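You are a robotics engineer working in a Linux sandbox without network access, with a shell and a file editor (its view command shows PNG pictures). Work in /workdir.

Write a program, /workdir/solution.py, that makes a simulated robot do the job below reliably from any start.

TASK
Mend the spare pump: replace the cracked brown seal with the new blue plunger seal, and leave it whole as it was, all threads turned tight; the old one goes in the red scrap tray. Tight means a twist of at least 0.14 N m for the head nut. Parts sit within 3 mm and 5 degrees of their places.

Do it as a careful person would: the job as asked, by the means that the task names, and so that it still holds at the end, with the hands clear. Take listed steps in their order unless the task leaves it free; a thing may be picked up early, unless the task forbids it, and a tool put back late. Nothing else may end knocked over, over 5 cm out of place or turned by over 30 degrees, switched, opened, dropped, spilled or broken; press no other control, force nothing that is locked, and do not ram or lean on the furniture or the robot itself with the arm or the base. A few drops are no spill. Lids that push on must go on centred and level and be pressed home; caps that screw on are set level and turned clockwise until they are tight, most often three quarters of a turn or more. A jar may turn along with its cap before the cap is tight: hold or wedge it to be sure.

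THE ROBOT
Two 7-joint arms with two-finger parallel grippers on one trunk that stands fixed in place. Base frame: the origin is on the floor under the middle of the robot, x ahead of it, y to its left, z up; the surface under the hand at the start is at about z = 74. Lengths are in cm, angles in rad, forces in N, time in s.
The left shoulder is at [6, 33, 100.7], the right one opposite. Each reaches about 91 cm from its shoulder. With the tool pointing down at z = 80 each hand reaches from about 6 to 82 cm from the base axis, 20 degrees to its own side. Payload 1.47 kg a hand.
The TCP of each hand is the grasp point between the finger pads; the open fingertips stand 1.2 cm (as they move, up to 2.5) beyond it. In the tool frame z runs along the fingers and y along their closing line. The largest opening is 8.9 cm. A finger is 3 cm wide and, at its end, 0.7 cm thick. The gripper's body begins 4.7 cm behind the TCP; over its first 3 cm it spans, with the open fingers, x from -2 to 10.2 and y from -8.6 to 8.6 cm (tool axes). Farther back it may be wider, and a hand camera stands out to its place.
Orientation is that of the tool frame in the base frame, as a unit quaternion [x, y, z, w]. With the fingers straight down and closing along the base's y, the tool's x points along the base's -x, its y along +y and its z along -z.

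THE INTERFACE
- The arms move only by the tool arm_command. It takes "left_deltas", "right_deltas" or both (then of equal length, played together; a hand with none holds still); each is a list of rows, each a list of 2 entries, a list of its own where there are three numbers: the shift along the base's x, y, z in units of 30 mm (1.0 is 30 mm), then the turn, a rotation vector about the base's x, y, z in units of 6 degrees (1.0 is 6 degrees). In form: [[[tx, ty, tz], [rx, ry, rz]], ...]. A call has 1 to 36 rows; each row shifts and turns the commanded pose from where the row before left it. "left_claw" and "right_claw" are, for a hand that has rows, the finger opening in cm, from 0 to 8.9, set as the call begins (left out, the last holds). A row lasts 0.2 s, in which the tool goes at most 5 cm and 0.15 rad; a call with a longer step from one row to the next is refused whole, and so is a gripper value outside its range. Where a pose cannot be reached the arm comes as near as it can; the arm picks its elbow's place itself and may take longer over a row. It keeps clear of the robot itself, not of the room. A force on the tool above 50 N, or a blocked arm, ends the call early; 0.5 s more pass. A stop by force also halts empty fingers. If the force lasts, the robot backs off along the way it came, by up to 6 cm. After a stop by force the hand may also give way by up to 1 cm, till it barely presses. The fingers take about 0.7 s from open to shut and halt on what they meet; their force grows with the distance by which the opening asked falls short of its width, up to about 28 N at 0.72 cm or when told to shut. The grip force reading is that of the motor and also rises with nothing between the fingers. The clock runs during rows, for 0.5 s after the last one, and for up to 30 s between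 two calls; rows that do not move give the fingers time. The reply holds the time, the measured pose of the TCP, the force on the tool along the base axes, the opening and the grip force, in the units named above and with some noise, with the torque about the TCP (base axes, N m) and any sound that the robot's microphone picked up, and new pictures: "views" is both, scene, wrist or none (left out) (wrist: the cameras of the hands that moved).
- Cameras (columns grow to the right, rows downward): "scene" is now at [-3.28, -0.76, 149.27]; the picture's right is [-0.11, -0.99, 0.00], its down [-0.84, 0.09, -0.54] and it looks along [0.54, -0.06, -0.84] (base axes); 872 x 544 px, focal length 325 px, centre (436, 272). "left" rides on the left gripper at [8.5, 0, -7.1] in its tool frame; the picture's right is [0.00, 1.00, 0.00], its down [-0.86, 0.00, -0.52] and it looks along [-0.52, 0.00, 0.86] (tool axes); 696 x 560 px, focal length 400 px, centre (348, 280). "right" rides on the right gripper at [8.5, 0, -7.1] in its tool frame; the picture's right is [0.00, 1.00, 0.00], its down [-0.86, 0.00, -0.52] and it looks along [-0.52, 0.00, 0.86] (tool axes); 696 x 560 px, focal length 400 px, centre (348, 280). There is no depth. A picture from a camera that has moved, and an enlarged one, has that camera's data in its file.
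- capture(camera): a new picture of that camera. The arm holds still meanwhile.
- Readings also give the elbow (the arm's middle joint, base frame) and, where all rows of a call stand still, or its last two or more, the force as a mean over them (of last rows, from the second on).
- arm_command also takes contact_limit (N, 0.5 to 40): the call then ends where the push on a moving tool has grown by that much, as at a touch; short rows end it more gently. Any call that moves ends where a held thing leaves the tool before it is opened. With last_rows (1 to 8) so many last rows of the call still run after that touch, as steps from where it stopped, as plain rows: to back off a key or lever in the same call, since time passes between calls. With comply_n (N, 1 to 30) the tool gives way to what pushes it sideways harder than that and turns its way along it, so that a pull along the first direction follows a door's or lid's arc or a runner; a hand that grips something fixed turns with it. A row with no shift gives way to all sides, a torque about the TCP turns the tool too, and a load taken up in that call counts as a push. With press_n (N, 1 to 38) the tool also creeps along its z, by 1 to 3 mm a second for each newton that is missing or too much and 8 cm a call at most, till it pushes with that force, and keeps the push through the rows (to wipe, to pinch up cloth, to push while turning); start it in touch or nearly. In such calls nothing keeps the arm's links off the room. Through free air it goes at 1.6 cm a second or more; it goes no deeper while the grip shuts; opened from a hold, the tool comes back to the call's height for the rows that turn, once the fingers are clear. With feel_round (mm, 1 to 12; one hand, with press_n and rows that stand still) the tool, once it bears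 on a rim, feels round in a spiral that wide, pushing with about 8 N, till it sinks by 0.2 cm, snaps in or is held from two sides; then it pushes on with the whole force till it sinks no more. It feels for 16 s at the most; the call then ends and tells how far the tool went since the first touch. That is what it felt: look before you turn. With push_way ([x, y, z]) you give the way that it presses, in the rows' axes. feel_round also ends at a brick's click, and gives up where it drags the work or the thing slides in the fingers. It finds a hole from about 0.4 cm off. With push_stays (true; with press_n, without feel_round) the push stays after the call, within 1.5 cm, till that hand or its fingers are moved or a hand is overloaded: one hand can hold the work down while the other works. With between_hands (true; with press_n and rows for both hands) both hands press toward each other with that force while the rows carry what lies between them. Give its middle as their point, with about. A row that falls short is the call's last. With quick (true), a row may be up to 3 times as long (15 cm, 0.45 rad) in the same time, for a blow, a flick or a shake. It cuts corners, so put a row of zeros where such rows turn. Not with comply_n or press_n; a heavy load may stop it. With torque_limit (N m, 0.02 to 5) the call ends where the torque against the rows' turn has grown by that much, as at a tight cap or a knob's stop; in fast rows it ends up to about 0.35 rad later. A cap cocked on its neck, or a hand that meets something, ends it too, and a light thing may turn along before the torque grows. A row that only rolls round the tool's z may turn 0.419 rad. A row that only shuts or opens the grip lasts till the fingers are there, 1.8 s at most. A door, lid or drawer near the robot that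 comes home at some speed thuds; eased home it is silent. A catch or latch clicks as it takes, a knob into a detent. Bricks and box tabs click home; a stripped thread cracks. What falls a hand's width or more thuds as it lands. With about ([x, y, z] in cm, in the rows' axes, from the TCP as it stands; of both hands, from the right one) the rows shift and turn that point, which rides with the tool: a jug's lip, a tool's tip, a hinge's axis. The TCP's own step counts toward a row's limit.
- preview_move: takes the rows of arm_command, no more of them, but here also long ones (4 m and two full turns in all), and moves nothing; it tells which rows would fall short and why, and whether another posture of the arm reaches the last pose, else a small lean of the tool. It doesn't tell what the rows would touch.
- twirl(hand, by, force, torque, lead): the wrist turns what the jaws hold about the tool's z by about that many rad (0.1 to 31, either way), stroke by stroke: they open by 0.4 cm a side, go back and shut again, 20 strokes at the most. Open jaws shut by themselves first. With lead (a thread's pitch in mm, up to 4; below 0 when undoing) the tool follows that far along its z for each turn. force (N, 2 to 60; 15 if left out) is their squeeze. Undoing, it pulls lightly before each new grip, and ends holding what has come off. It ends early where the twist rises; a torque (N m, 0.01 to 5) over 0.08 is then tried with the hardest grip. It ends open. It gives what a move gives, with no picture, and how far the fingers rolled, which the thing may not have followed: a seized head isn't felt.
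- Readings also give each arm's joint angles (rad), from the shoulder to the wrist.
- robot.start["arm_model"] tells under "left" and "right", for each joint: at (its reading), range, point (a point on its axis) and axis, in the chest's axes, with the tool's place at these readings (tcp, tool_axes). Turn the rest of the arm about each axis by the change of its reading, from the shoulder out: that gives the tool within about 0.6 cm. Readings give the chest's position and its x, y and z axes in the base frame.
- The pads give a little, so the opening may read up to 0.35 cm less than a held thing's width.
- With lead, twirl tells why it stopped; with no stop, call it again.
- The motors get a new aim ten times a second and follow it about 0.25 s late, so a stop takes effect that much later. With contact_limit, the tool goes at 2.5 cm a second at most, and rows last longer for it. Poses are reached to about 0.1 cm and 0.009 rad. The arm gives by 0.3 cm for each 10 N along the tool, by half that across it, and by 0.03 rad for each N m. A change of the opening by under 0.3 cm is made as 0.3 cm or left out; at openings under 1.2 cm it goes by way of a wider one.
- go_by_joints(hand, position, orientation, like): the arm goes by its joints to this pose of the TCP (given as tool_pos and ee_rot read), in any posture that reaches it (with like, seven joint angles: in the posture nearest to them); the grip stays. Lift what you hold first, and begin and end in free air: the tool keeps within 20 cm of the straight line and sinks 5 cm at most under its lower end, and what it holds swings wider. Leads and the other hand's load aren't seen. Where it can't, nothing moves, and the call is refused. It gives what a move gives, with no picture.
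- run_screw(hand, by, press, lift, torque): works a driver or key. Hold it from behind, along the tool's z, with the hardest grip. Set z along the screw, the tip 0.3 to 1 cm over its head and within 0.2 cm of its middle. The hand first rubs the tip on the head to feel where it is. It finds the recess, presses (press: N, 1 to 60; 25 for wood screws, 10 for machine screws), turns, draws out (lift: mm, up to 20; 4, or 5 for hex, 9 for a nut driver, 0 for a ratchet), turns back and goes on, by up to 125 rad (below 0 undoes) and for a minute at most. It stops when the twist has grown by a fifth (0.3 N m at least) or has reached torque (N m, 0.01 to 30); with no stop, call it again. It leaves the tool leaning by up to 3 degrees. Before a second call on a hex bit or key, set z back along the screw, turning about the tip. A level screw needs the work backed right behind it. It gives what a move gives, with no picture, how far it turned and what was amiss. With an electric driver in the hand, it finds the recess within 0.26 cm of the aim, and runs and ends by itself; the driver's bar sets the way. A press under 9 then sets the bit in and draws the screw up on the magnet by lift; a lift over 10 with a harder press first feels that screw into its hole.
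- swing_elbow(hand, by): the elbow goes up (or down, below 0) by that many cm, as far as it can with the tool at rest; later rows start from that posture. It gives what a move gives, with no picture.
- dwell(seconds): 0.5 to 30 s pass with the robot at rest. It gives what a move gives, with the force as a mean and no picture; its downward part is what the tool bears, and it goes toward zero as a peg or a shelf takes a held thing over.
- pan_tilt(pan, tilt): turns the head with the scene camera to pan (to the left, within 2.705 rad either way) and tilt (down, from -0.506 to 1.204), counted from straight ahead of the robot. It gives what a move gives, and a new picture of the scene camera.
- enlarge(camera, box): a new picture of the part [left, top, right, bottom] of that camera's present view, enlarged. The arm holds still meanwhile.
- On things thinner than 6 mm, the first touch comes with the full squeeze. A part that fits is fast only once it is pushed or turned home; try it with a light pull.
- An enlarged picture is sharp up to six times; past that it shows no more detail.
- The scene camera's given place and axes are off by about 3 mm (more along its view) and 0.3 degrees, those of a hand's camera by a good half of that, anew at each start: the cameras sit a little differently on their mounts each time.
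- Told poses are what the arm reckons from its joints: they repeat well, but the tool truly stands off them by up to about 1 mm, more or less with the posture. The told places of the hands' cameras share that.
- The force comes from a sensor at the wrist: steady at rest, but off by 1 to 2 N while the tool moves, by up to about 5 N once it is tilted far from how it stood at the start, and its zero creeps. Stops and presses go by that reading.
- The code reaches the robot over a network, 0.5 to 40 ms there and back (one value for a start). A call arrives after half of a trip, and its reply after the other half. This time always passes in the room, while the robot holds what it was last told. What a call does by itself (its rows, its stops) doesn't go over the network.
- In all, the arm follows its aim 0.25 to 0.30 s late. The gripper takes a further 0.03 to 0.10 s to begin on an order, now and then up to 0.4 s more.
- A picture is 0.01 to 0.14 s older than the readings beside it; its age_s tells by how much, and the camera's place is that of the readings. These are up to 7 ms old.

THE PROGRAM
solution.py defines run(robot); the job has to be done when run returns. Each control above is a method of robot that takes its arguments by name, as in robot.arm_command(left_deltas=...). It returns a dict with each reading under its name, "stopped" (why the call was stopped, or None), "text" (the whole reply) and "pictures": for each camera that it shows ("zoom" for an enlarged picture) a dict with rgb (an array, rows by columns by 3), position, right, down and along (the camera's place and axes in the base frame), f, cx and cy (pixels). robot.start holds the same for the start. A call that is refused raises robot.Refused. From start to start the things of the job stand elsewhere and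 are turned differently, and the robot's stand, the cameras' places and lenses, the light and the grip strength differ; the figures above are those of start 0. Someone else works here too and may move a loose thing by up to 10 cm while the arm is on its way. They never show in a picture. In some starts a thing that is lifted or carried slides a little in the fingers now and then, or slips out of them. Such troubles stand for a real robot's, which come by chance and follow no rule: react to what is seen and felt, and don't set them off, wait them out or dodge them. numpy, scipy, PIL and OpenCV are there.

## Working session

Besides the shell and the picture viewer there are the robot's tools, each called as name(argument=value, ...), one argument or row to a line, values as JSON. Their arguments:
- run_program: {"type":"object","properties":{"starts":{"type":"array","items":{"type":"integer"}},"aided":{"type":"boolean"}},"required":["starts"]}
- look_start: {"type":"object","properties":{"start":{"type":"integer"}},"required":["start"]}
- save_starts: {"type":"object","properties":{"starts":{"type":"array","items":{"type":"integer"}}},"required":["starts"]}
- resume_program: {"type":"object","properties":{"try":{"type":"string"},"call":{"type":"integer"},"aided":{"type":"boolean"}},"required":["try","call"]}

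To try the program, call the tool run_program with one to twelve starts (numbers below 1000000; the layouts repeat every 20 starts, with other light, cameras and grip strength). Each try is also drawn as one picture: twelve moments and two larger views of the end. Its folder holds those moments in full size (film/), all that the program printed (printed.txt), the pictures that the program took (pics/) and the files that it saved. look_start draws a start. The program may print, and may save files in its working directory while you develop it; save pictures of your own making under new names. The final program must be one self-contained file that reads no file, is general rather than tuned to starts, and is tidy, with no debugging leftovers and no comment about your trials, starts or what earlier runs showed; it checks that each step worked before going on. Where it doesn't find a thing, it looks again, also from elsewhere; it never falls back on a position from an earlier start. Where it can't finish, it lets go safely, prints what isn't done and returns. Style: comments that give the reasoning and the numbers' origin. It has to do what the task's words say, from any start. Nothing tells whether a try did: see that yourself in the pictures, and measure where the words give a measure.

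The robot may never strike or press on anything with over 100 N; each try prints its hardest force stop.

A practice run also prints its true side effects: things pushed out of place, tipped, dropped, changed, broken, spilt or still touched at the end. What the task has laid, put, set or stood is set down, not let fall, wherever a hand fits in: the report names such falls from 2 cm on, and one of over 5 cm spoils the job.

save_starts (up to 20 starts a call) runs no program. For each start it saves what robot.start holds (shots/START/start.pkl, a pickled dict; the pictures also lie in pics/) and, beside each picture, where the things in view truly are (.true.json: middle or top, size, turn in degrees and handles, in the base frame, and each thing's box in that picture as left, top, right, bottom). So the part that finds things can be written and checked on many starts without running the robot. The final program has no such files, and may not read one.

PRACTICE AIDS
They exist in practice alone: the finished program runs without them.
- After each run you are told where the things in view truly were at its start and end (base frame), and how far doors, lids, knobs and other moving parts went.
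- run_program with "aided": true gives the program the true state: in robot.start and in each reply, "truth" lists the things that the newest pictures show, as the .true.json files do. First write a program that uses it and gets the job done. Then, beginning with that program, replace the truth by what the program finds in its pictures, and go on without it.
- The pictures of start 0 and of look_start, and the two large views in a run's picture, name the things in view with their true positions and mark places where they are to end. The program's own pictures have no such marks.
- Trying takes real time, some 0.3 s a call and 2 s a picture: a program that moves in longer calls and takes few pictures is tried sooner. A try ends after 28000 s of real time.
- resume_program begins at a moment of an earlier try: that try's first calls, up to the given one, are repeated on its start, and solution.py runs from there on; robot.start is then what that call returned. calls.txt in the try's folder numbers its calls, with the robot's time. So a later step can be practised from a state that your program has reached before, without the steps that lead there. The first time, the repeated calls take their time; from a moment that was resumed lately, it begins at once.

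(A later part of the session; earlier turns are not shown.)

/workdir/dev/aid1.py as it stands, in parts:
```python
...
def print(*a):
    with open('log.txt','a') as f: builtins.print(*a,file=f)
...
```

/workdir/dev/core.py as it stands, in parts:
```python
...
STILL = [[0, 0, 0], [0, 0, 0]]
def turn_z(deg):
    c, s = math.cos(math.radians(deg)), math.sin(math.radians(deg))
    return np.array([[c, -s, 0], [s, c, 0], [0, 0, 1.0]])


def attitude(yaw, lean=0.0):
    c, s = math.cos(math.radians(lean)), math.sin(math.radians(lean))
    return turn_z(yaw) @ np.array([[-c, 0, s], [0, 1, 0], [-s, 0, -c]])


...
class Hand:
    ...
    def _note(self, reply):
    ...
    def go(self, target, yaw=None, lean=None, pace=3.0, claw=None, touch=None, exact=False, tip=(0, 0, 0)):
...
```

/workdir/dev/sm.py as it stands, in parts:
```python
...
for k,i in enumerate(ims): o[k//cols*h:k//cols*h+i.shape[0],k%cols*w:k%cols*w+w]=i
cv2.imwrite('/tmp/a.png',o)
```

```bash
cd /workdir/runs; cat > ../dev/lg.sh <<'E'
#!/bin/sh
grep -v -e exact -e '^stopped' $1/log.txt | sed -e 's/stopped in row [0-9]* ([a-z]* hand): //' -e 's/the force on the tool changed by as much as was asked; the commanded pose now[a-z ,'"'"']*/touch /' -e 's/np.float64//g' -e 's/  */ /g' | cut -c1-${2:-120}
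E
chmod +x ../dev/lg.sh; echo == 2; ../dev/lg.sh 019_start2 | grep -v -e '^nut[01]_' -e '^stack_' | tail -n +6 | cut -c1-110
```

```text
== 2
 stop: touch [40.51 36.08 76.85] 90 [ 0.2 -0.1 0. ]
 stop: touch [52.54 34.05 77.1 ] 90 [ 0.4 -0.6 -8.8]
brown [ 0. -2.1]
brown_gripped t 462 rel [0.02 0. 2.11] yaw -180.0 tilt 0 open 2.08 F [ 0.2 -0.2 0.2]
brown_up t 465 rel [0.03 0.01 2.18] yaw 180.0 tilt 0 open 2.08 F [ 0.3 0. -0.2]
brown_carried t 467 rel [-0.01 0.03 2.19] yaw -180.0 tilt 0 open 2.08 F [ 0.4 -0.1 0. ]
brown_low t 470 rel [ 0.06 -0.03 2.19] yaw 180.0 tilt 0 open 2.08 F [0. 0. 0.4]
 stop: touch [41.85 7.27 77.11] 90 [ 0.3 -0.2 0.1]
brown_left t 476 rel [ 0.03 0. 11.05] yaw 180.0 tilt 0 open 4.0 F [-0.1 -0.4 -0.2]
blue_gripped t 490 rel [-0.1 0.02 2.17] yaw -127.0 tilt 1 open 2.0 F [0.1 0.3 0.6]
blue_up t 493 rel [-0.1 0.09 2.25] yaw -127.0 tilt 1 open 2.0 F [ 0.2 -0.2 -0.1]
blue_carried t 497 rel [-0.1 0.01 2.23] yaw -127.0 tilt 1 open 2.0 F [ 0.1 0. -0.2]
blue_over t 502 rel [-0.05 0.04 2.18] yaw -127.0 tilt 1 open 2.0 F [ 0.3 0. -0.1]
 stop: touch [56.52 7.86 86.17] 90 [0.4 0.2 0. ]
blue_on t 509 rel [-0.04 0.01 2.12] yaw -127.0 tilt 1 open 2.2 F [ 0.4 -0.1 -0.3]
blue_left t 511 rel [-0.03 -0.03 6.67] yaw -127.0 tilt 0 open 3.96 F [ 0.2 -0.1 -0.1]
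stack2_gripped t 524 rel [-0.07 -0.01 1.45] yaw -180.0 tilt 0 open 4.2 F [1.5 0.4 0.1]
stack2_up t 528 rel [-0.06 -0.04 1.47] yaw 180.0 tilt 0 open 4.2 F [ 0.2 -0.2 -10.6]
stack2_over t 536 rel [-0.05 -0.01 1.41] yaw 180.0 tilt 0 open 4.2 F [ 0.2 -0.2 -10.6]
 stop: touch [56.48 9.91 84.87] 90 [ 0.6 0.3 -7.9]
stack down touch [56.48 9.91 84.87] [ 0.6 0.3 -7.9]
stack2_down t 548 rel [-0.1 0.08 1.47] yaw 180.0 tilt 0 open 4.2 F [ 0.6 0.3 -7.9]
stack2_left t 550 rel [-0. -0.06 7.78] yaw -180.0 tilt 0 open 6.47 F [ 0.2 0. -0.3]
MOVED nutb0_high [40.5 30. ] [40.5 36.1] 120.0 0 t 553.3
nutb0_gripped t 564 rel [ 0.06 -0.03 1.89] yaw 30.0 tilt 0 open 1.27 F [ 0.1 0.1 -0.1]
nutb0_up t 566 rel [0.07 0.02 1.9 ] yaw 30.0 tilt 0 open 1.27 F [ 0. -0.1 -0.1]
nutb0_over t 574 rel [0.06 0.03 1.82] yaw 30.0 tilt 0 open 1.27 F [ 0.2 -0.2 0.2]
 stop: touch [56.54 15.63 91.04] 90 [-0.4 0.6 0.4]
nut down touch [56.54 15.63 91.04]
do up 2 the twist at the wrist rose to the torque asked for [56.55 15.61 90.22] 140.99283218460357 2.12
nutb0_left t 736 rel [ 0.08 -0.04 6.17] yaw -151.0 tilt 0 open 2.64 F [0.4 0. 0.3]
MOVED nutb1_high [40.5 36. ] [50. 21.2] -80.0 0 t 738.5
nutb1_gripped t 750 rel [-0.1 -0.05 1.89] yaw -150.0 tilt 0 open 1.27 F [0.2 0.1 0.4]
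nutb1_up t 752 rel [-0.07 -0.02 1.9 ] yaw -150.0 tilt 0 open 1.27 F [0.6 0. 0.1]
nutb1_over t 759 rel [-0.1 -0.01 1.9 ] yaw -150.0 tilt 0 open 1.27 F [0.6 0. 0.2]
 stop: touch [56.52 4.27 90.45] 90 [ 0.3 -0.9 0.5]
nut down touch [56.52 4.27 90.45]
do up 2 the twist at the wrist rose to the torque asked for [56.49 4.47 89.69] 143.6305607147944 2.12
nutb1_left t 914 rel [-0.11 0.02 6.19] yaw 150.0 tilt 0 open 2.64 F [ 0.5 -0.2 0. ]
{'name': 'tee socket wrench', 'centre': [57.0, -23.0, 79.5], 'size': [8.0, 2.2, 10.3], 'yaw': -90.0, 'tilt': 0
wr_gripped t 944 rel [2.74 0.04 4.28] yaw -180.0 tilt 0 open 1.6 F [ 0.2 -0.3 -0.4]
wr_up t 949 rel [2.74 0.02 4.3 ] yaw -180.0 tilt 0 open 1.6 F [ 0.5 -0.9 -2.1]
wr0_over t 959 rel [2.74 0.02 4.33] yaw -180.0 tilt 0 open 1.6 F [ 0.3 -0.1 -1.3]
 stop: touch [56.16 15.11 97.24] -310 [ 0.7 -0.5 0.1]
socket [56.53 15.62 87. ] -310.0
wr0_on t 966 rel [2.78 0.05 4.25] yaw -180.0 tilt 0 open 1.6 F [ 0.7 -0.5 0.1]
[(0.04), (0.25), (0.38)]
wr0_off t 973 rel [2.79 0.06 4.3 ] yaw 180.0 tilt 0 open 1.6 F [-0.1 -0.3 -1.4]
wr1_over t 980 rel [2.75 0.05 4.32] yaw -180.0 tilt 0 open 1.6 F [ 0.3 -0.5 -1.3]
 stop: touch [56.15 3.79 97.24] -306 [ 0.1 -0.7 -0.4]
socket [56.54 4.42 87.01] -306.0
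wr1_on t 987 rel [2.74 0.07 4.29] yaw -180.0 tilt 1 open 1.6 F [ 0.1 -0.7 -0.4]
[(-0.01), (0.23), (0.25), (0.28), (0.36)]
wr1_off t 997 rel [2.84 0.01 4.28] yaw 180.0 tilt 0 open 1.6 F [ 0.2 -0.1 -1.5]
wr_back t 1006 rel [ 2.8 -0.02 4.24] yaw 180.0 tilt 1 open 1.6 F [ 0.3 -0.7 -1.7]
 stop: touch [ 57.08 -23.6 87.02] -270 [ 0.5 -1. -0.6]
wr_left t 1011 rel [ 2.04 0.36 11.07] yaw 177.0 tilt 21 open 4.04 F [ 0.4 -0.6 -0.4]
```

```bash
cd /workdir/runs; echo == 3; ../dev/lg.sh 019_start3 | sed -n '14,52p' | cut -c1-100; echo == 13;  ../dev/lg.sh 019_start13 | grep -e brown -e blue -e wr -e MOVED -e socket| cut -c1-100
```

```text
== 3
 stop: touch [45.51 40.93 76.72] 90 [0.2 0.1 0.9]
nut1_parked t 407 rel [ 0.06 -0.09 7.24] yaw 30.0 tilt 0 open 3.04 F [0.4 0.3 0.3]
stack_gripped t 418 rel [0.04 0.05 1.45] yaw 180.0 tilt 0 open 4.2 F [-0.4 0.9 1.5]
stack_up t 422 rel [0.04 0.02 1.49] yaw 180.0 tilt 0 open 4.2 F [ 0.3 0.3 -10.3]
stack_up_head t 422 rel [ 0.06 0.02 -1.41] yaw 180.0 tilt 0 open 4.2 F [ 0.3 0.3 -10.3]
stack_carried t 426 rel [0.06 0.01 1.44] yaw 180.0 tilt 0 open 4.2 F [ 0.4 0.5 -10.2]
stack_low t 428 rel [ 0.05 -0.05 1.42] yaw 180.0 tilt 0 open 4.2 F [ 0.5 0.6 -10.4]
 stop: touch [57.48 38.98 77.06] 90 [ 0.4 0.4 -7.9]
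stack_parked t 434 rel [ 0.03 -0.05 10.35] yaw 180.0 tilt 0 open 6.44 F [0.5 0.7 0.2]
brown [ 0. -2.1]
brown_gripped t 450 rel [-0.04 -0.01 2.06] yaw 179.0 tilt 0 open 2.06 F [1.6 0.6 0.3]
brown_up t 453 rel [-0.04 0.03 2.11] yaw -180.0 tilt 0 open 2.06 F [0.3 0.3 0. ]
brown_carried t 456 rel [-0.05 -0.02 2.06] yaw 179.0 tilt 0 open 2.06 F [0.5 0.4 0.1]
brown_low t 457 rel [-0.1 0.01 2.12] yaw -180.0 tilt 0 open 2.06 F [0.4 0.7 0.2]
brown_left t 465 rel [-0.33 0.04 17.05] yaw -177.0 tilt 0 open 3.99 F [0.2 0.3 0.2]
blue_gripped t 476 rel [-0.24 0.07 2.15] yaw 68.0 tilt 0 open 1.99 F [0.4 0.5 0.1]
blue_up t 479 rel [-0.23 0. 2.24] yaw 68.0 tilt 0 open 1.99 F [0.4 0.7 0.4]
blue_carried t 481 rel [-0.17 0.03 2.2 ] yaw 68.0 tilt 0 open 1.99 F [0.2 0.3 0.2]
blue_over t 486 rel [-0.18 -0.02 2.18] yaw 68.0 tilt 0 open 1.99 F [ 0.3 0.2 -0.4]
 stop: touch [61.53 12.79 85.45] 90 [ 1. -0.7 0.3]
 stop: touch [61.55 12.81 85.36] 90 [ 0.9 -0.5 0.3]
 stop: touch [61.55 12.82 85.31] 90 [ 0.9 -0.3 0.5]
blue_on t 494 rel [-0.13 0.04 2.11] yaw 73.0 tilt 6 open 2.06 F [ 0.9 -0.3 0.5]
blue_left t 496 rel [-0.14 0.04 6.62] yaw 78.0 tilt 0 open 3.95 F [ 0.4 0.7 -0.2]
stack2_gripped t 509 rel [-0.07 -0.01 1.49] yaw -180.0 tilt 0 open 4.2 F [-0.1 0.8 0.3]
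stack2_up t 512 rel [-0.06 0.06 1.43] yaw -180.0 tilt 0 open 4.2 F [ 0.6 0.4 -10.5]
stack2_over t 521 rel [-0.1 0.06 1.49] yaw 180.0 tilt 1 open 4.2 F [ 0.2 0.5 -10.4]
 stop: touch [61.59 14.88 89.77] 90 [ -0.2 0.7 -10.3]
stack down touch [61.59 14.88 89.77] [ -0.2 0.7 -10.3]
stack2_down t 528 rel [-0.05 -0.01 1.47] yaw 180.0 tilt 1 open 4.2 F [ -0.2 0.7 -10.3]
stack2_left t 530 rel [-0.23 -0.25 4.99] yaw -178.0 tilt 8 open 6.47 F [0.9 0.6 0.3]
nutb0_gripped t 542 rel [-0.01 0.05 1.87] yaw 30.0 tilt 1 open 1.29 F [0.9 0.6 0.6]
nutb0_up t 544 rel [-0.07 -0.03 1.85] yaw 30.0 tilt 0 open 1.29 F [0.7 0.7 0.3]
nutb0_over t 551 rel [-0.04 0.03 1.83] yaw 30.0 tilt 1 open 1.29 F [ 0.2 6.2 16.5]
 stop: touch [61.42 20.51 91.74] 90 [1.3 0.8 1.3]
nut down touch [61.42 20.51 91.74]
do up 2 the jaws are shut, and hold nothing [61.81 20.39 93. ] -21.67385340701327 0.0
nutb0_left t 694 rel [-1.16 -1.27 4.81] yaw 13.0 tilt 88 open 2.59 F [0.6 0.6 0.1]
nutb1_gripped t 707 rel [0.04 0.01 1.85] yaw 30.0 tilt 0 open 1.29 F [1.1 0.3 0. ]
== 13
brown [ 0. -2.1]
brown_gripped t 448 rel [ 0.06 -0. 2.05] yaw -180.0 tilt 0 open 2.08 F [-0.1 0.3 0.2]
brown_up t 451 rel [ 0.08 -0.02 2.04] yaw 180.0 tilt 0 open 2.08 F [0.2 0. 0. ]
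brown_carried t 453 rel [ 0.03 -0.06 2.07] yaw -180.0 tilt 0 open 2.08 F [0.3 0.2 0.2]
brown_low t 455 rel [ 0.05 -0.07 2. ] yaw 180.0 tilt 0 open 2.08 F [0.2 0.2 0.6]
brown_left t 463 rel [-1.800e-01 1.000e-02 1.509e+01] yaw -180.0 tilt 0 open 4.0 F [0.2 0.1 0.1]
blue_gripped t 474 rel [-0. 0.01 2.09] yaw 154.0 tilt 1 open 2.0 F [ 0.2 -0.2 0.1]
blue_up t 476 rel [0.01 0.01 2.15] yaw 154.0 tilt 1 open 2.0 F [ 0.3 -0.2 0.2]
blue_carried t 479 rel [-0.05 -0.04 2.13] yaw 154.0 tilt 1 open 2.0 F [ 0.1 -0.1 0.2]
blue_over t 484 rel [0.01 0.01 2.09] yaw 154.0 tilt 1 open 2.0 F [ 0. -0.1 0.2]
blue_on t 490 rel [ 0.03 -0.03 1.92] yaw 154.0 tilt 8 open 2.0 F [ 0.4 -0.3 -0.1]
blue_left t 492 rel [-0.09 -0.02 6.7 ] yaw 154.0 tilt 0 open 4.0 F [ 0. -0.1 0. ]
do up 2 the twist at the wrist rose to the torque asked for [51.52 15.59 89.89] 143.52643828555705 2
do up 2 the twist at the wrist rose to the torque asked for [51.51 4.35 89.7 ] 143.88874073721382 2.
{'name': 'tee socket wrench', 'centre': [52.0, -23.0, 79.5], 'size': [8.0, 2.2, 10.3], 'yaw': -90.0,
wr_gripped t 904 rel [ 2.7 -0.06 4.35] yaw -180.0 tilt 0 open 1.6 F [0.6 0.1 1. ]
wr_up t 908 rel [ 2.73 -0.01 4.36] yaw -180.0 tilt 0 open 1.6 F [ 0.2 -0.2 0.5]
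wr0_over t 918 rel [2.82 0.07 4.32] yaw -179.0 tilt 0 open 1.6 F [ 0.3 0.3 -0.3]
socket [51.61 15.63 87.02] -307.0
wr0_on t 925 rel [2.77 0.07 4.31] yaw -179.0 tilt 1 open 1.6 F [1. 0.2 1.9]
wr0_off t 935 rel [ 2.8 -0.05 4.65] yaw 180.0 tilt 2 open 1.6 F [ 0. 0.7 -0.5]
wr1_over t 942 rel [3.01 0.09 5.15] yaw 180.0 tilt 5 open 1.6 F [-0.9 -1.2 11.4]
socket [51.5 4.48 89.41] -306.0
wr1_on t 945 rel [3.04 0.07 5.13] yaw -179.0 tilt 4 open 1.6 F [0.3 0.5 1.7]
wr1_off t 959 rel [ 3.08 -0.06 5.1 ] yaw -180.0 tilt 3 open 1.6 F [-0.4 0.6 -0.6]
wr_back t 968 rel [3.09 0.02 5.11] yaw -180.0 tilt 4 open 1.6 F [0.3 0.1 0.3]
wr_left t 972 rel [10.63 -3.98 12.86] yaw 82.0 tilt 92 open 4.04 F [0.4 0.3 1.6]
```

```bash
cd /workdir/runs; ../dev/lg.sh 019_start2 | sed -n '3,8p'| cut -c1-110; echo; grep -h "stop:" 019_start{0,3,13}/log.txt | grep -v "changed by as much" | cut -c1-200 | head; ../dev/lg.sh 019_start13 | grep -A9 wr0_on | cut -c1-110; python3 - <<'E'
import pickle,glob,numpy as np
for s in (0,3,13):
  for f in sorted(glob.glob(f'019_start{s}/shot_0*')):
    if 'brown' in f or 'tray' in f:
        p=pickle.load(open(f,'rb')); print(s,f[-24:],p['pos'],p['R'][:,1].round(2),p['R'][:,2].round(3))
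E
```

```text
nut0_off t 200 rel [-0.03 -0.05 1.97] yaw 30.0 tilt 0 open 1.27 F [-0.1 -0.1 -0.5]
nut0_up t 202 rel [ 0.04 -0.05 2.06] yaw 30.0 tilt 0 open 1.27 F [-0.2 0. -0.5]
 stop: the held thing left the tool; the commanded pose is now the measured one [49.28 22.02 94.03] 237 [ 0.1 
nut0_carried t 205 rel [-0.26 1.07 19.23] yaw 43.0 tilt 0 open 0.0 F [ 0.1 0.1 -0.4]
nut0_low t 210 rel [ 8.84 -9.54 3.14] yaw -170.0 tilt 0 open 0.0 F [-0.2 0. -0.2]
 stop: touch [40.5 30.06 76.44] 90 [-0.1 -0.1 -0.2]

wr0_on t 925 rel [2.77 0.07 4.31] yaw -179.0 tilt 1 open 1.6 F [1. 0.2 1.9]
[(0.01), (0.16), (0.27), (0.28), (0.35), (0.47)]
wr0_off t 935 rel [ 2.8 -0.05 4.65] yaw 180.0 tilt 2 open 1.6 F [ 0. 0.7 -0.5]
wr1_over t 942 rel [3.01 0.09 5.15] yaw 180.0 tilt 5 open 1.6 F [-0.9 -1.2 11.4]
 stop: touch [50.96 3.83 99.67] -306 [0.3 0.5 1.7]
socket [51.5 4.48 89.41] -306.0
wr1_on t 945 rel [3.04 0.07 5.13] yaw -179.0 tilt 4 open 1.6 F [0.3 0.5 1.7]
[(-0.01), (-0.04), (-0.07), (-0.07), (-0.1), (-0.07), (-0.02), (-0.06), (-0.07), (-0.02)]
wr1_off t 959 rel [ 3.08 -0.06 5.1 ] yaw -180.0 tilt 3 open 1.6 F [-0.4 0.6 -0.6]
wr_back t 968 rel [3.09 0.02 5.11] yaw -180.0 tilt 4 open 1.6 F [0.3 0.1 0.3]
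0 /shot_025_brown_over.pkl [56.51 12.9  89.01] [-1.  0. -0.] [ 0.003  0.014 -1.   ]
0 ot_026_brown_gripped.pkl [56.51 12.92 84.49] [-1.  0. -0.] [ 0.003  0.014 -1.   ]
0 t0/shot_027_brown_up.pkl [56.52 12.96 93.09] [-1.   -0.    0.01] [-0.006  0.014 -1.   ]
0 t0/shot_028_tray_see.pkl [ 41.61 -11.27  92.94] [-1.  0. -0.] [ 0.003  0.014 -1.   ]
0 ot_029_brown_carried.pkl [ 41.61 -11.27  92.94] [-1.  0. -0.] [ 0.003  0.014 -1.   ]
0 hot_030_tray_low_see.pkl [ 41.58 -11.42  91.87] [-1.   -0.01 -0.01] [ 0.006  0.006 -1.   ]
0 0/shot_031_brown_low.pkl [ 41.58 -11.42  91.87] [-1.   -0.01 -0.01] [ 0.006  0.006 -1.   ]
0 /shot_032_brown_left.pkl [ 41.54 -11.94  87.57] [-1.   -0.03 -0.  ] [ 0.003 -0.003 -1.   ]
3 /shot_025_brown_over.pkl [61.54 12.87 89.01] [-1.    0.    0.01] [-0.006 -0.006 -1.   ]
3 ot_026_brown_gripped.pkl [61.48 12.87 84.46] [-1.    0.   -0.01] [ 0.006 -0.006 -1.   ]
3 t3/shot_027_brown_up.pkl [61.44 12.87 93.01] [-1.    0.    0.01] [-0.006 -0.006 -1.   ]
3 t3/shot_028_tray_see.pkl [51.87 -8.14 93.06] [-1.    0.   -0.01] [ 0.006 -0.006 -1.   ]
3 ot_029_brown_carried.pkl [51.87 -8.14 93.06] [-1.    0.   -0.01] [ 0.006 -0.006 -1.   ]
3 hot_030_tray_low_see.pkl [51.8  -8.19 92.82] [-1.  0. -0.] [ 0.003 -0.006 -1.   ]
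3 3/shot_031_brown_low.pkl [51.8  -8.19 92.82] [-1.  0. -0.] [ 0.003 -0.006 -1.   ]
3 /shot_032_brown_left.pkl [51.85 -8.64 91.55] [-1.   -0.03 -0.01] [ 0.006 -0.017 -1.   ]
13 /shot_025_brown_over.pkl [51.49  7.9  89.01] [-1.  0.  0.] [-0.003  0.    -1.   ]
13 ot_026_brown_gripped.pkl [51.49  7.96 84.45] [-1.  0. -0.] [ 0.003  0.    -1.   ]
13 13/shot_027_brown_up.pkl [51.49  7.78 93.04] [-1. -0.  0.] [-0.004  0.001 -1.   ]
13 13/shot_028_tray_see.pkl [ 35.83 -12.57  93.07] [-1.  0. -0.] [ 0.003  0.    -1.   ]
13 ot_029_brown_carried.pkl [ 35.83 -12.57  93.07] [-1.  0. -0.] [ 0.003  0.    -1.   ]
13 hot_030_tray_low_see.pkl [ 35.82 -12.74  92.4 ] [-1.   -0.01 -0.  ] [ 0.003 -0.003 -1.   ]
13 3/shot_031_brown_low.pkl [ 35.82 -12.74  92.4 ] [-1.   -0.01 -0.  ] [ 0.003 -0.003 -1.   ]
13 /shot_032_brown_left.pkl [ 36.17 -13.02  89.99] [-1.   -0.03 -0.  ] [ 0.003 -0.017 -1.   ]
```

```bash
cd /workdir/runs; ls 019_start13/film 019_start13/pics | head -30; grep -n "45[0-9]\.[0-9] s\|46[0-3]\.[0-9] s" 019_start13/calls.txt | tr '\n' ';'
```

```text
019_start13/film:
00_0s.png
01_8s.png
02_19s.png
03_95s.png
04_205s.png
05_289s.png
06_411s.png
07_457s.png
08_539s.png
09_719s.png
10_854s.png
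11_974s.png

019_start13/pics:
000_left.json
000_left.png
000_right.json
000_right.png
000_scene.json
000_scene.png
004_scene.json
004_scene.png
005_scene.json
005_scene.png
007_left.json
007_left.png
009_left.json
009_left.png
013_left.json
98:98 450.7 s arm_command;99:99 450.7 s capture;100:100 453.4 s arm_command;101:101 453.4 s capture;102:102 453.4 s capture;103:103 454.1 s arm_command;104:104 454.9 s arm_command;105:105 454.9 s capture;106:106 454.9 s capture;107:107 455.6 s arm_command;108:108 457.4 s arm_command;109:109 459.1 s arm_command;110:110 460.8 s arm_command;111:111 461.9 s arm_command;112:112 462.7 s arm_command;113:113 462.7 s capture;114:114 463.4 s arm_command;
```

View /workdir/runs/019_start13/film.png

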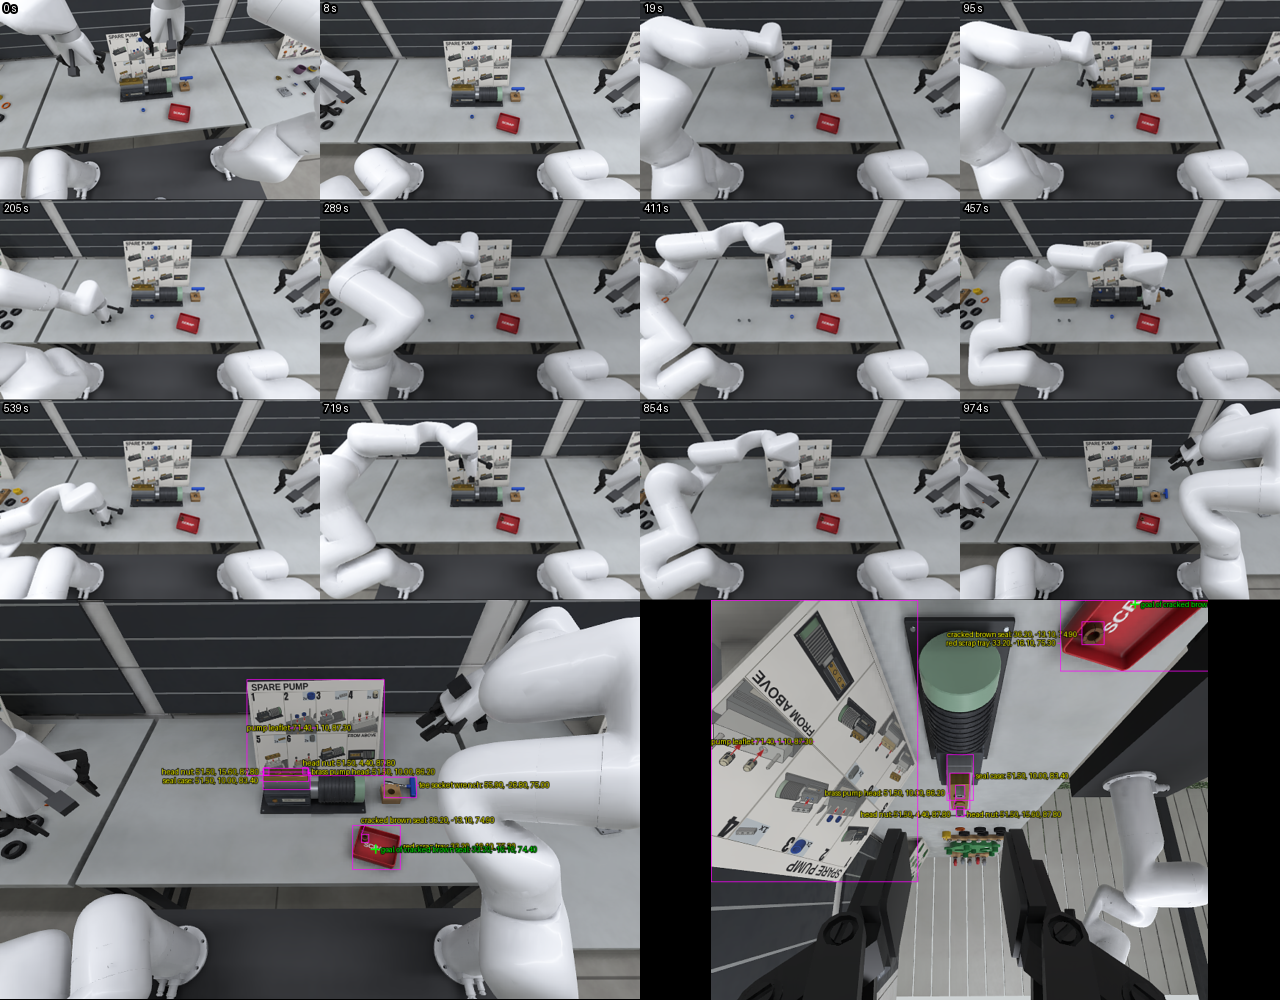

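```bash
cd /workdir; cat > dev/e15.py <<'E'
DEBUG=0
def run(robot):
    rd=dict(robot.start); L=Hand(robot,'left',rd)
    J=lambda: print('  J',rd['left_joint angles'],rd['left_elbow'],L.pos,round(L.yaw))
    J()
    d=np.array([33.2,-16.1,93])-L.pos
    rows=[[(d/30).tolist(),[0,0,0]]]*10
    print(robot.preview_move(left_deltas=rows)['text'][:500])
    r=L.rows(rows); print([l for l in r['text'].split('\n') if not l.startswith(('left','right','chest','head'))]); J()
    L.go([45,15,95],90); J()
    r=L._note(robot.go_by_joints(hand='left',position=[45,15,95],orientation=Rotation.from_matrix(attitude(90)).as_quat().tolist(),like=[1.1,-0.6,-0.6,2.0,-0.4,1.6,-0.8])); print(r['stopped'],r['time_s']); J()
    # landing error against the summed command
    rng=np.random.default_rng(0)
    c=L.pos.copy(); R0=L.R
    for name,n,st in (('1x0.03',1,.03),('1x0.1',1,.1),('1x0.3',1,.3),('1x1',1,1),('10x0.1',10,.1),('3x3',3,3)):
        o=[]
        for k in range(6):
            u=rng.normal(size=3); u/=np.linalg.norm(u)
            if k%2: u=-last
            last=u
            L.rows([[(u*st/3).tolist(),[0,0,0]]]*n+[STILL]*2); c=c+u*st*n
            o.append('%s %.1f'%(np.round((L.pos-c)*10,1).tolist(),np.linalg.norm(Rotation.from_matrix(L.R@R0.T).as_rotvec(degrees=True))))
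        print(name,' | '.join(o))
E
cat dev/core.py dev/e15.py > solution.py
```

```text
(no output)
```

resume_program(
  try="019_start13",
  call=99,
  aided=true,
)

```text
start 13: the program ran to its end; ended at 512 s after 40 calls; force stops 0; side effects: pump seal worn is still touched; picture: runs/020_start13/film.png
truly, at the start (base frame, cm): blue plunger seal middle [38.1, 4.9, 74.5], turned -115.0 degrees; seal case middle [51.5, 10.0, 83.4], turned -90.0 degrees; brass pump head middle [51.5, 10.0, 86.2], turned -90.0 degrees; head nut middle [51.5, 15.6, 87.8], turned -90.0 degrees; head nut middle [51.5, 4.4, 87.8], turned -90.0 degrees; red scrap tray top [33.2, -16.1, 74.4], turned -109.0 degrees; tee socket wrench middle [52.0, -23.0, 79.5], turned -90.0 degrees; red scrap tray middle [33.2, -16.1, 75.3], turned -109.0 degrees
truly, at the end (base frame, cm): blue plunger seal middle [51.5, 12.1, 82.3], turned -90.0 degrees; blue plunger seal middle [38.1, 4.9, 74.5], turned -115.0 degrees; seal case middle [47.5, 34.0, 75.6], turned -90.0 degrees; brass pump head middle [47.5, 34.0, 78.4], turned -90.0 degrees; head nut middle [35.5, 30.0, 74.8], turned 120.0 degrees; head nut middle [35.6, 36.0, 74.8], turned 120.0 degrees; cracked brown seal middle [45.0, 14.9, 93.0], turned -90.0 degrees; red scrap tray top [33.2, -16.1, 74.4], turned -109.0 degrees; pump leaflet middle [71.4, 1.1, 87.3], turned -88.0 degrees; red scrap tray middle [33.2, -16.1, 75.3], turned -109.0 degrees; tee socket wrench middle [52.0, -23.0, 79.5], turned -90.0 degrees
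  J [2.487, -0.899, -1.585, 1.829, -0.913, 1.403, -0.461] [27.4, 42.8, 118.9] [51.5   7.8  93.05] 90
left hand would fall short: row 9, 10 (row 9: joint 1 at its end (1 is at the shoulder); short by 1.4 cm and 0.0 rad; another posture of the arm reaches the last pose)
['time_s: 453.2']
  J [3.058, -0.984, -1.588, 1.721, -0.988, 1.47, 0.031] [30.8, 29.81, 116.81] [ 35.85 -12.54  93.05] 90
  J [2.145, -1.122, -1.241, 2.126, -1.018, 1.588, -0.36] [24.11, 51.82, 114.91] [44.94 14.99 94.97] 90
None 458.4
  J [0.782, -0.119, -0.339, 2.217, -0.047, 1.038, -1.103] [8.2, 33.19, 130.4] [44.98 15.   94.94] 90
1x0.03 [-0.2, -0.0, 0.4] 0.0 | [-0.1, 0.0, 0.6] 0.0 | [-0.3, -0.2, 0.7] 0.0 | [-0.1, 0.0, 0.6] 0.0 | [0.2, -0.1, 0.7] 0.0 | [-0.1, -0.1, 0.6] 0.0
1x0.1 [0.7, 0.3, 0.7] 0.0 | [0.1, 0.2, 0.5] 0.0 | [0.3, -0.2, 0.0] 0.0 | [0.1, 0.1, 0.7] 0.0 | [-0.1, 0.2, 0.6] 0.0 | [0.1, -0.1, 0.7] 0.0
1x0.3 [-0.2, 0.2, 0.2] 0.0 | [0.1, 0.0, 0.5] 0.0 | [-0.3, -0.2, 0.8] 0.0 | [0.3, 0.3, 0.5] 0.0 | [-0.1, -0.3, 1.0] 0.0 | [0.3, 0.4, 0.4] 0.0
1x1 [0.6, 0.1, 0.6] 0.0 | [0.5, 0.1, 0.6] 0.0 | [-0.2, 0.1, 0.9] 0.0 | [0.3, -0.3, 0.9] 0.0 | [0.3, -0.2, 0.6] 0.0 | [0.4, 0.4, 1.2] 0.0
10x0.1 [0.4, -0.1, 0.0] 0.0 | [0.2, 0.3, 0.9] 0.0 | [-0.1, 0.1, 0.9] 0.0 | [0.0, -0.1, 0.9] 0.0 | [0.7, -0.2, 0.7] 0.0 | [-0.4, 0.1, 0.5] 0.0
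3x3 [0.3, -0.3, 0.5] 0.0 | [0.5, 0.0, 0.7] 0.0 | [-0.0, -0.0, 0.7] 0.0 | [-0.3, 0.4, 0.2] 0.0 | [-0.3, -0.3, 0.4] 0.0 | [0.1, 0.2, 0.7] 0.0
```

```bash
cd /workdir; cat > dev/e16.py <<'E'
DEBUG=0
def run(robot):
    rd=dict(robot.start); L=Hand(robot,'left',rd)
    J=lambda t='': print('  J',t,rd['time_s'],rd['left_joint angles'],rd['left_elbow'],L.pos,round(L.yaw))
    c=L.pos.copy(); Rc=attitude(0)
    def mv(d,n=1,yaw=0,still=2,**k):
        nonlocal c,Rc
        r=L.rows([[(np.array(d)/n/3).tolist(),[0,0,yaw/n/6]]]*n+[STILL]*still,**k); c=c+d; Rc=turn_z(yaw)@Rc
        return np.round((L.pos-c)*10,1), Rotation.from_matrix(L.R@Rc.T).as_rotvec(degrees=True).round(1)
    f=lambda e:'%s%s'%(e[0].tolist(),e[1].tolist())
    print(f(mv(np.array([50,38,95])-c,14,90))); J()
    print('down.3',*[f(mv([0,0,-.3])) for _ in range(6)])
    print('down1',*[f(mv([0,0,-1],2)) for _ in range(4)])
    print('touchmode',*[f(mv([0,0,-.5],5,still=0,contact_limit=4)) for _ in range(4)])
    print('yaw',*[f(mv([0,0,0],4,30)) for _ in range(4)])
    goal=c.copy(); o=[]
    for k in range(4):
        e=L.pos-goal; o.append((e*10).round(1).tolist()); mv(-e)
    print('correct',o)
    o=[]
    for k in range(6):
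        e=L.pos-goal; o.append((e*10).round(1).tolist()); goal=goal-[0,0,.5]; mv(goal-L.pos,2)
    print('correct while sinking',o)
    for by in (-15,40,40):
        r=L._note(robot.swing_elbow(hand='left',by=by)); J(by); print(f(mv([0,0,0])))
    print(r['text'][-300:])
E
cat dev/core.py dev/e16.py > solution.py
```

```text
(no output)
```

run_program(
  starts=[0],
  aided=true,
)

```text
start 0: the program ran to its end; ended at 51 s after 35 calls; force stops 0; side effects: none; picture: runs/021_start0/film.png
truly, at the start (base frame, cm): blue plunger seal middle [39.6, 17.8, 74.5], turned -154.0 degrees; seal case middle [56.5, 15.0, 83.4], turned -90.0 degrees; brass pump head middle [56.5, 15.0, 86.2], turned -90.0 degrees; head nut middle [56.5, 20.6, 87.8], turned -90.0 degrees; head nut middle [56.5, 9.4, 87.8], turned -90.0 degrees; red scrap tray top [39.8, -14.2, 74.4], turned -171.0 degrees; tee socket wrench middle [57.0, -18.0, 79.5], turned -90.0 degrees; red scrap tray middle [39.8, -14.2, 75.3], turned -171.0 degrees
truly, at the end (base frame, cm): blue plunger seal middle [39.6, 17.8, 74.5], turned -154.0 degrees; seal case middle [56.5, 15.0, 83.4], turned -90.0 degrees; brass pump head middle [56.5, 15.0, 86.2], turned -90.0 degrees; head nut middle [56.5, 20.6, 87.8], turned -90.0 degrees; head nut middle [56.5, 9.4, 87.8], turned -90.0 degrees; red scrap tray top [39.8, -14.2, 74.4], turned -171.0 degrees; pump leaflet middle [76.8, 16.9, 87.3], turned -90.0 degrees; tee socket wrench middle [57.0, -18.0, 79.5], turned -90.0 degrees; red scrap tray middle [39.8, -14.2, 75.3], turned -171.0 degrees
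[-0.9, 0.3, 0.2][0.1, -0.2, 0.2]
  J  3.8 [1.374, -0.454, -1.344, 2.154, -0.492, 1.141, -1.297] [8.71, 45.6, 127.51] [49.91 38.03 95.02] 90
down.3 [-0.6, -0.3, 0.0][0.1, -0.2, 0.2] [-0.5, -0.4, -0.1][0.1, -0.2, 0.2] [-0.6, -0.3, -0.2][0.1, -0.2, 0.2] [-0.4, -0.2, -0.2][0.1, -0.2, 0.2] [-0.6, -0.3, -0.2][0.1, -0.2, 0.2] [-0.8, -0.5, -0.5][0.1, -0.2, 0.2]
down1 [-0.4, -0.6, -0.1][0.1, -0.2, 0.2] [-0.5, -0.6, -0.3][0.1, -0.2, 0.2] [-0.6, -0.5, 0.1][0.1, -0.2, 0.2] [-0.8, -0.3, 0.5][0.1, -0.2, 0.2]
touchmode [-0.9, -0.2, -0.3][0.1, -0.2, 0.2] [-0.7, -0.4, -0.0][-0.0, -0.3, 0.2] [-0.7, 0.0, -0.6][0.1, -0.2, 0.2] [-0.3, -0.2, -0.0][-0.0, -0.3, 0.2]
yaw [-0.3, -0.3, 0.3][0.1, -0.1, -0.0] [-0.2, -0.2, 0.1][0.1, 0.2, -0.2] [-0.5, -0.4, -0.0][-0.1, -0.3, -0.1] [-0.8, -0.5, 0.3][-0.1, -0.0, 0.1]
correct [[-0.8, -0.5, 0.3], [0.4, 0.1, -0.6], [0.2, 0.2, 0.4], [0.2, 0.2, 0.4]]
correct while sinking [[-0.8, -0.7, -0.6], [0.5, 0.4, -0.2], [-0.2, -0.3, 0.7], [0.2, 0.4, -0.0], [0.4, -0.4, -0.2], [-1.0, 0.7, -0.7]]
  J -15 44.5 [1.646, -1.129, -1.518, 2.213, -1.18, 1.347, 1.211] [13.21, 58.89, 113.51] [50.05 37.97 84.28] 210
[-0.4, -0.2, 0.3][-0.1, -0.0, 0.1]
  J 40 47.5 [2.025, -0.19, -2.129, 2.306, -0.234, 0.749, 0.585] [13.61, 38.51, 128.91] [50.12 37.97 84.31] 210
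[-0.1, -0.2, 0.2][-0.1, -0.0, 0.1]
  J 40 49.5 [2.023, -0.19, -2.126, 2.307, -0.236, 0.749, 0.586] [13.61, 38.51, 128.91] [50.09 37.98 84.27] 210
[0.0, -0.2, 0.2][-0.1, -0.0, 0.1]
6, 0.02, 0.0]
right_opening: 8.87
right_finger_force: 0.1
right_joint angles: [0.829, -0.295, -0.173, 1.981, -0.051, 1.452, -2.471]
right_elbow: [4.21, -36.29, 130.19]
chest position: [-0.01, -0.02, 100.72]
chest axes: [[1.0, 0.0, 0.0], [0.0, 1.0, 0.0], [0.0, 0.0, 1.0]]
head pan, tilt: [-0.108, 1.0]
```

```bash
cd /workdir
cat > dev/sc.py <<'E'
# crops of pickled shots: sc.py cols size x0 y0 x1 y1 files...
import sys,pickle,numpy as np,cv2
cols,w=int(sys.argv[1]),int(sys.argv[2]); b=list(map(int,sys.argv[3:7])); ims=[]
for f in sys.argv[7:]:
    p=pickle.load(open(f,'rb')); im=np.ascontiguousarray(p['rgb'][b[1]:b[3],b[0]:b[2],::-1]).astype(np.uint8)
    im=cv2.resize(im,(w,int(w*im.shape[0]/im.shape[1])),interpolation=cv2.INTER_CUBIC)
    cv2.putText(im,f.split('/')[-1][5:-4],(3,14),0,0.45,(0,255,255),1); ims.append(im)
h=max(i.shape[0] for i in ims); rows=-(-len(ims)//cols); o=np.zeros((rows*h,cols*w,3),np.uint8)
for k,i in enumerate(ims): o[k//cols*h:k//cols*h+i.shape[0],k%cols*w:k%cols*w+w]=i
cv2.imwrite('/tmp/a.png',o)
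E
cd runs/019_start0; ls shot* | sed 's/shot_//;s/.pkl//' | tr '\n' ' '; python3 ../../dev/sc.py 5 300 248 220 448 440 *nut0_over* *nut0_up* *nut0_low* *nut0_parked* *nutb0_see* *nutb0_over* *nutb0_left* *brown_over* *brown_up* *_blue_see* *blue_up* *blue_over* *blue_on* *blue_left* *brown_left*
```

```text
000_scene 001_fing_open 002_fing_shut 003_pump_high 004_pump 005_nut0_over 006_nut0_off 007_nut0_up 008_nut0_carried 009_nut0_low 010_nut0_parked 011_nut1_over 012_nut1_off 013_nut1_up 014_nut1_carried 015_nut1_low 016_nut1_parked 017_pump_nonuts 018_stack_gripped 019_stack_up 020_stack_up_head 021_stack_carried 022_stack_low 023_stack_parked 024_open_pump 025_brown_over 026_brown_gripped 027_brown_up 028_tray_see 029_brown_carried 030_tray_low_see 031_brown_low 032_brown_left 033_blue_high_see 034_blue_see 035_blue_gripped 036_blue_up 037_blue_carried 038_blue_over 039_blue_on 040_blue_left 041_open_pump2 042_stack_high_see 043_stack_see 044_stack2_gripped 045_stack2_up 046_stack2_over 047_stack2_down 048_stack2_left 049_nutb0_high_see 050_nutb0_see 051_nutb0_gripped 052_nutb0_up 053_nutb0_over 054_nutb0_left 055_nutb1_high_see 056_nutb1_see 057_nutb1_gripped 058_nutb1_up 059_nutb1_over 060_nutb1_left 061_pump_whole 062_fing_open 063_fing_shut 064_wrench_high180 065_wrench_high 066_wrench_near 067_wr_gripped 068_wr_up 069_wr0_over 070_wr0_on 071_wr0_off 072_wr1_over 073_wr1_on 074_wr1_off 075_wr_back 076_wr_left 
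```

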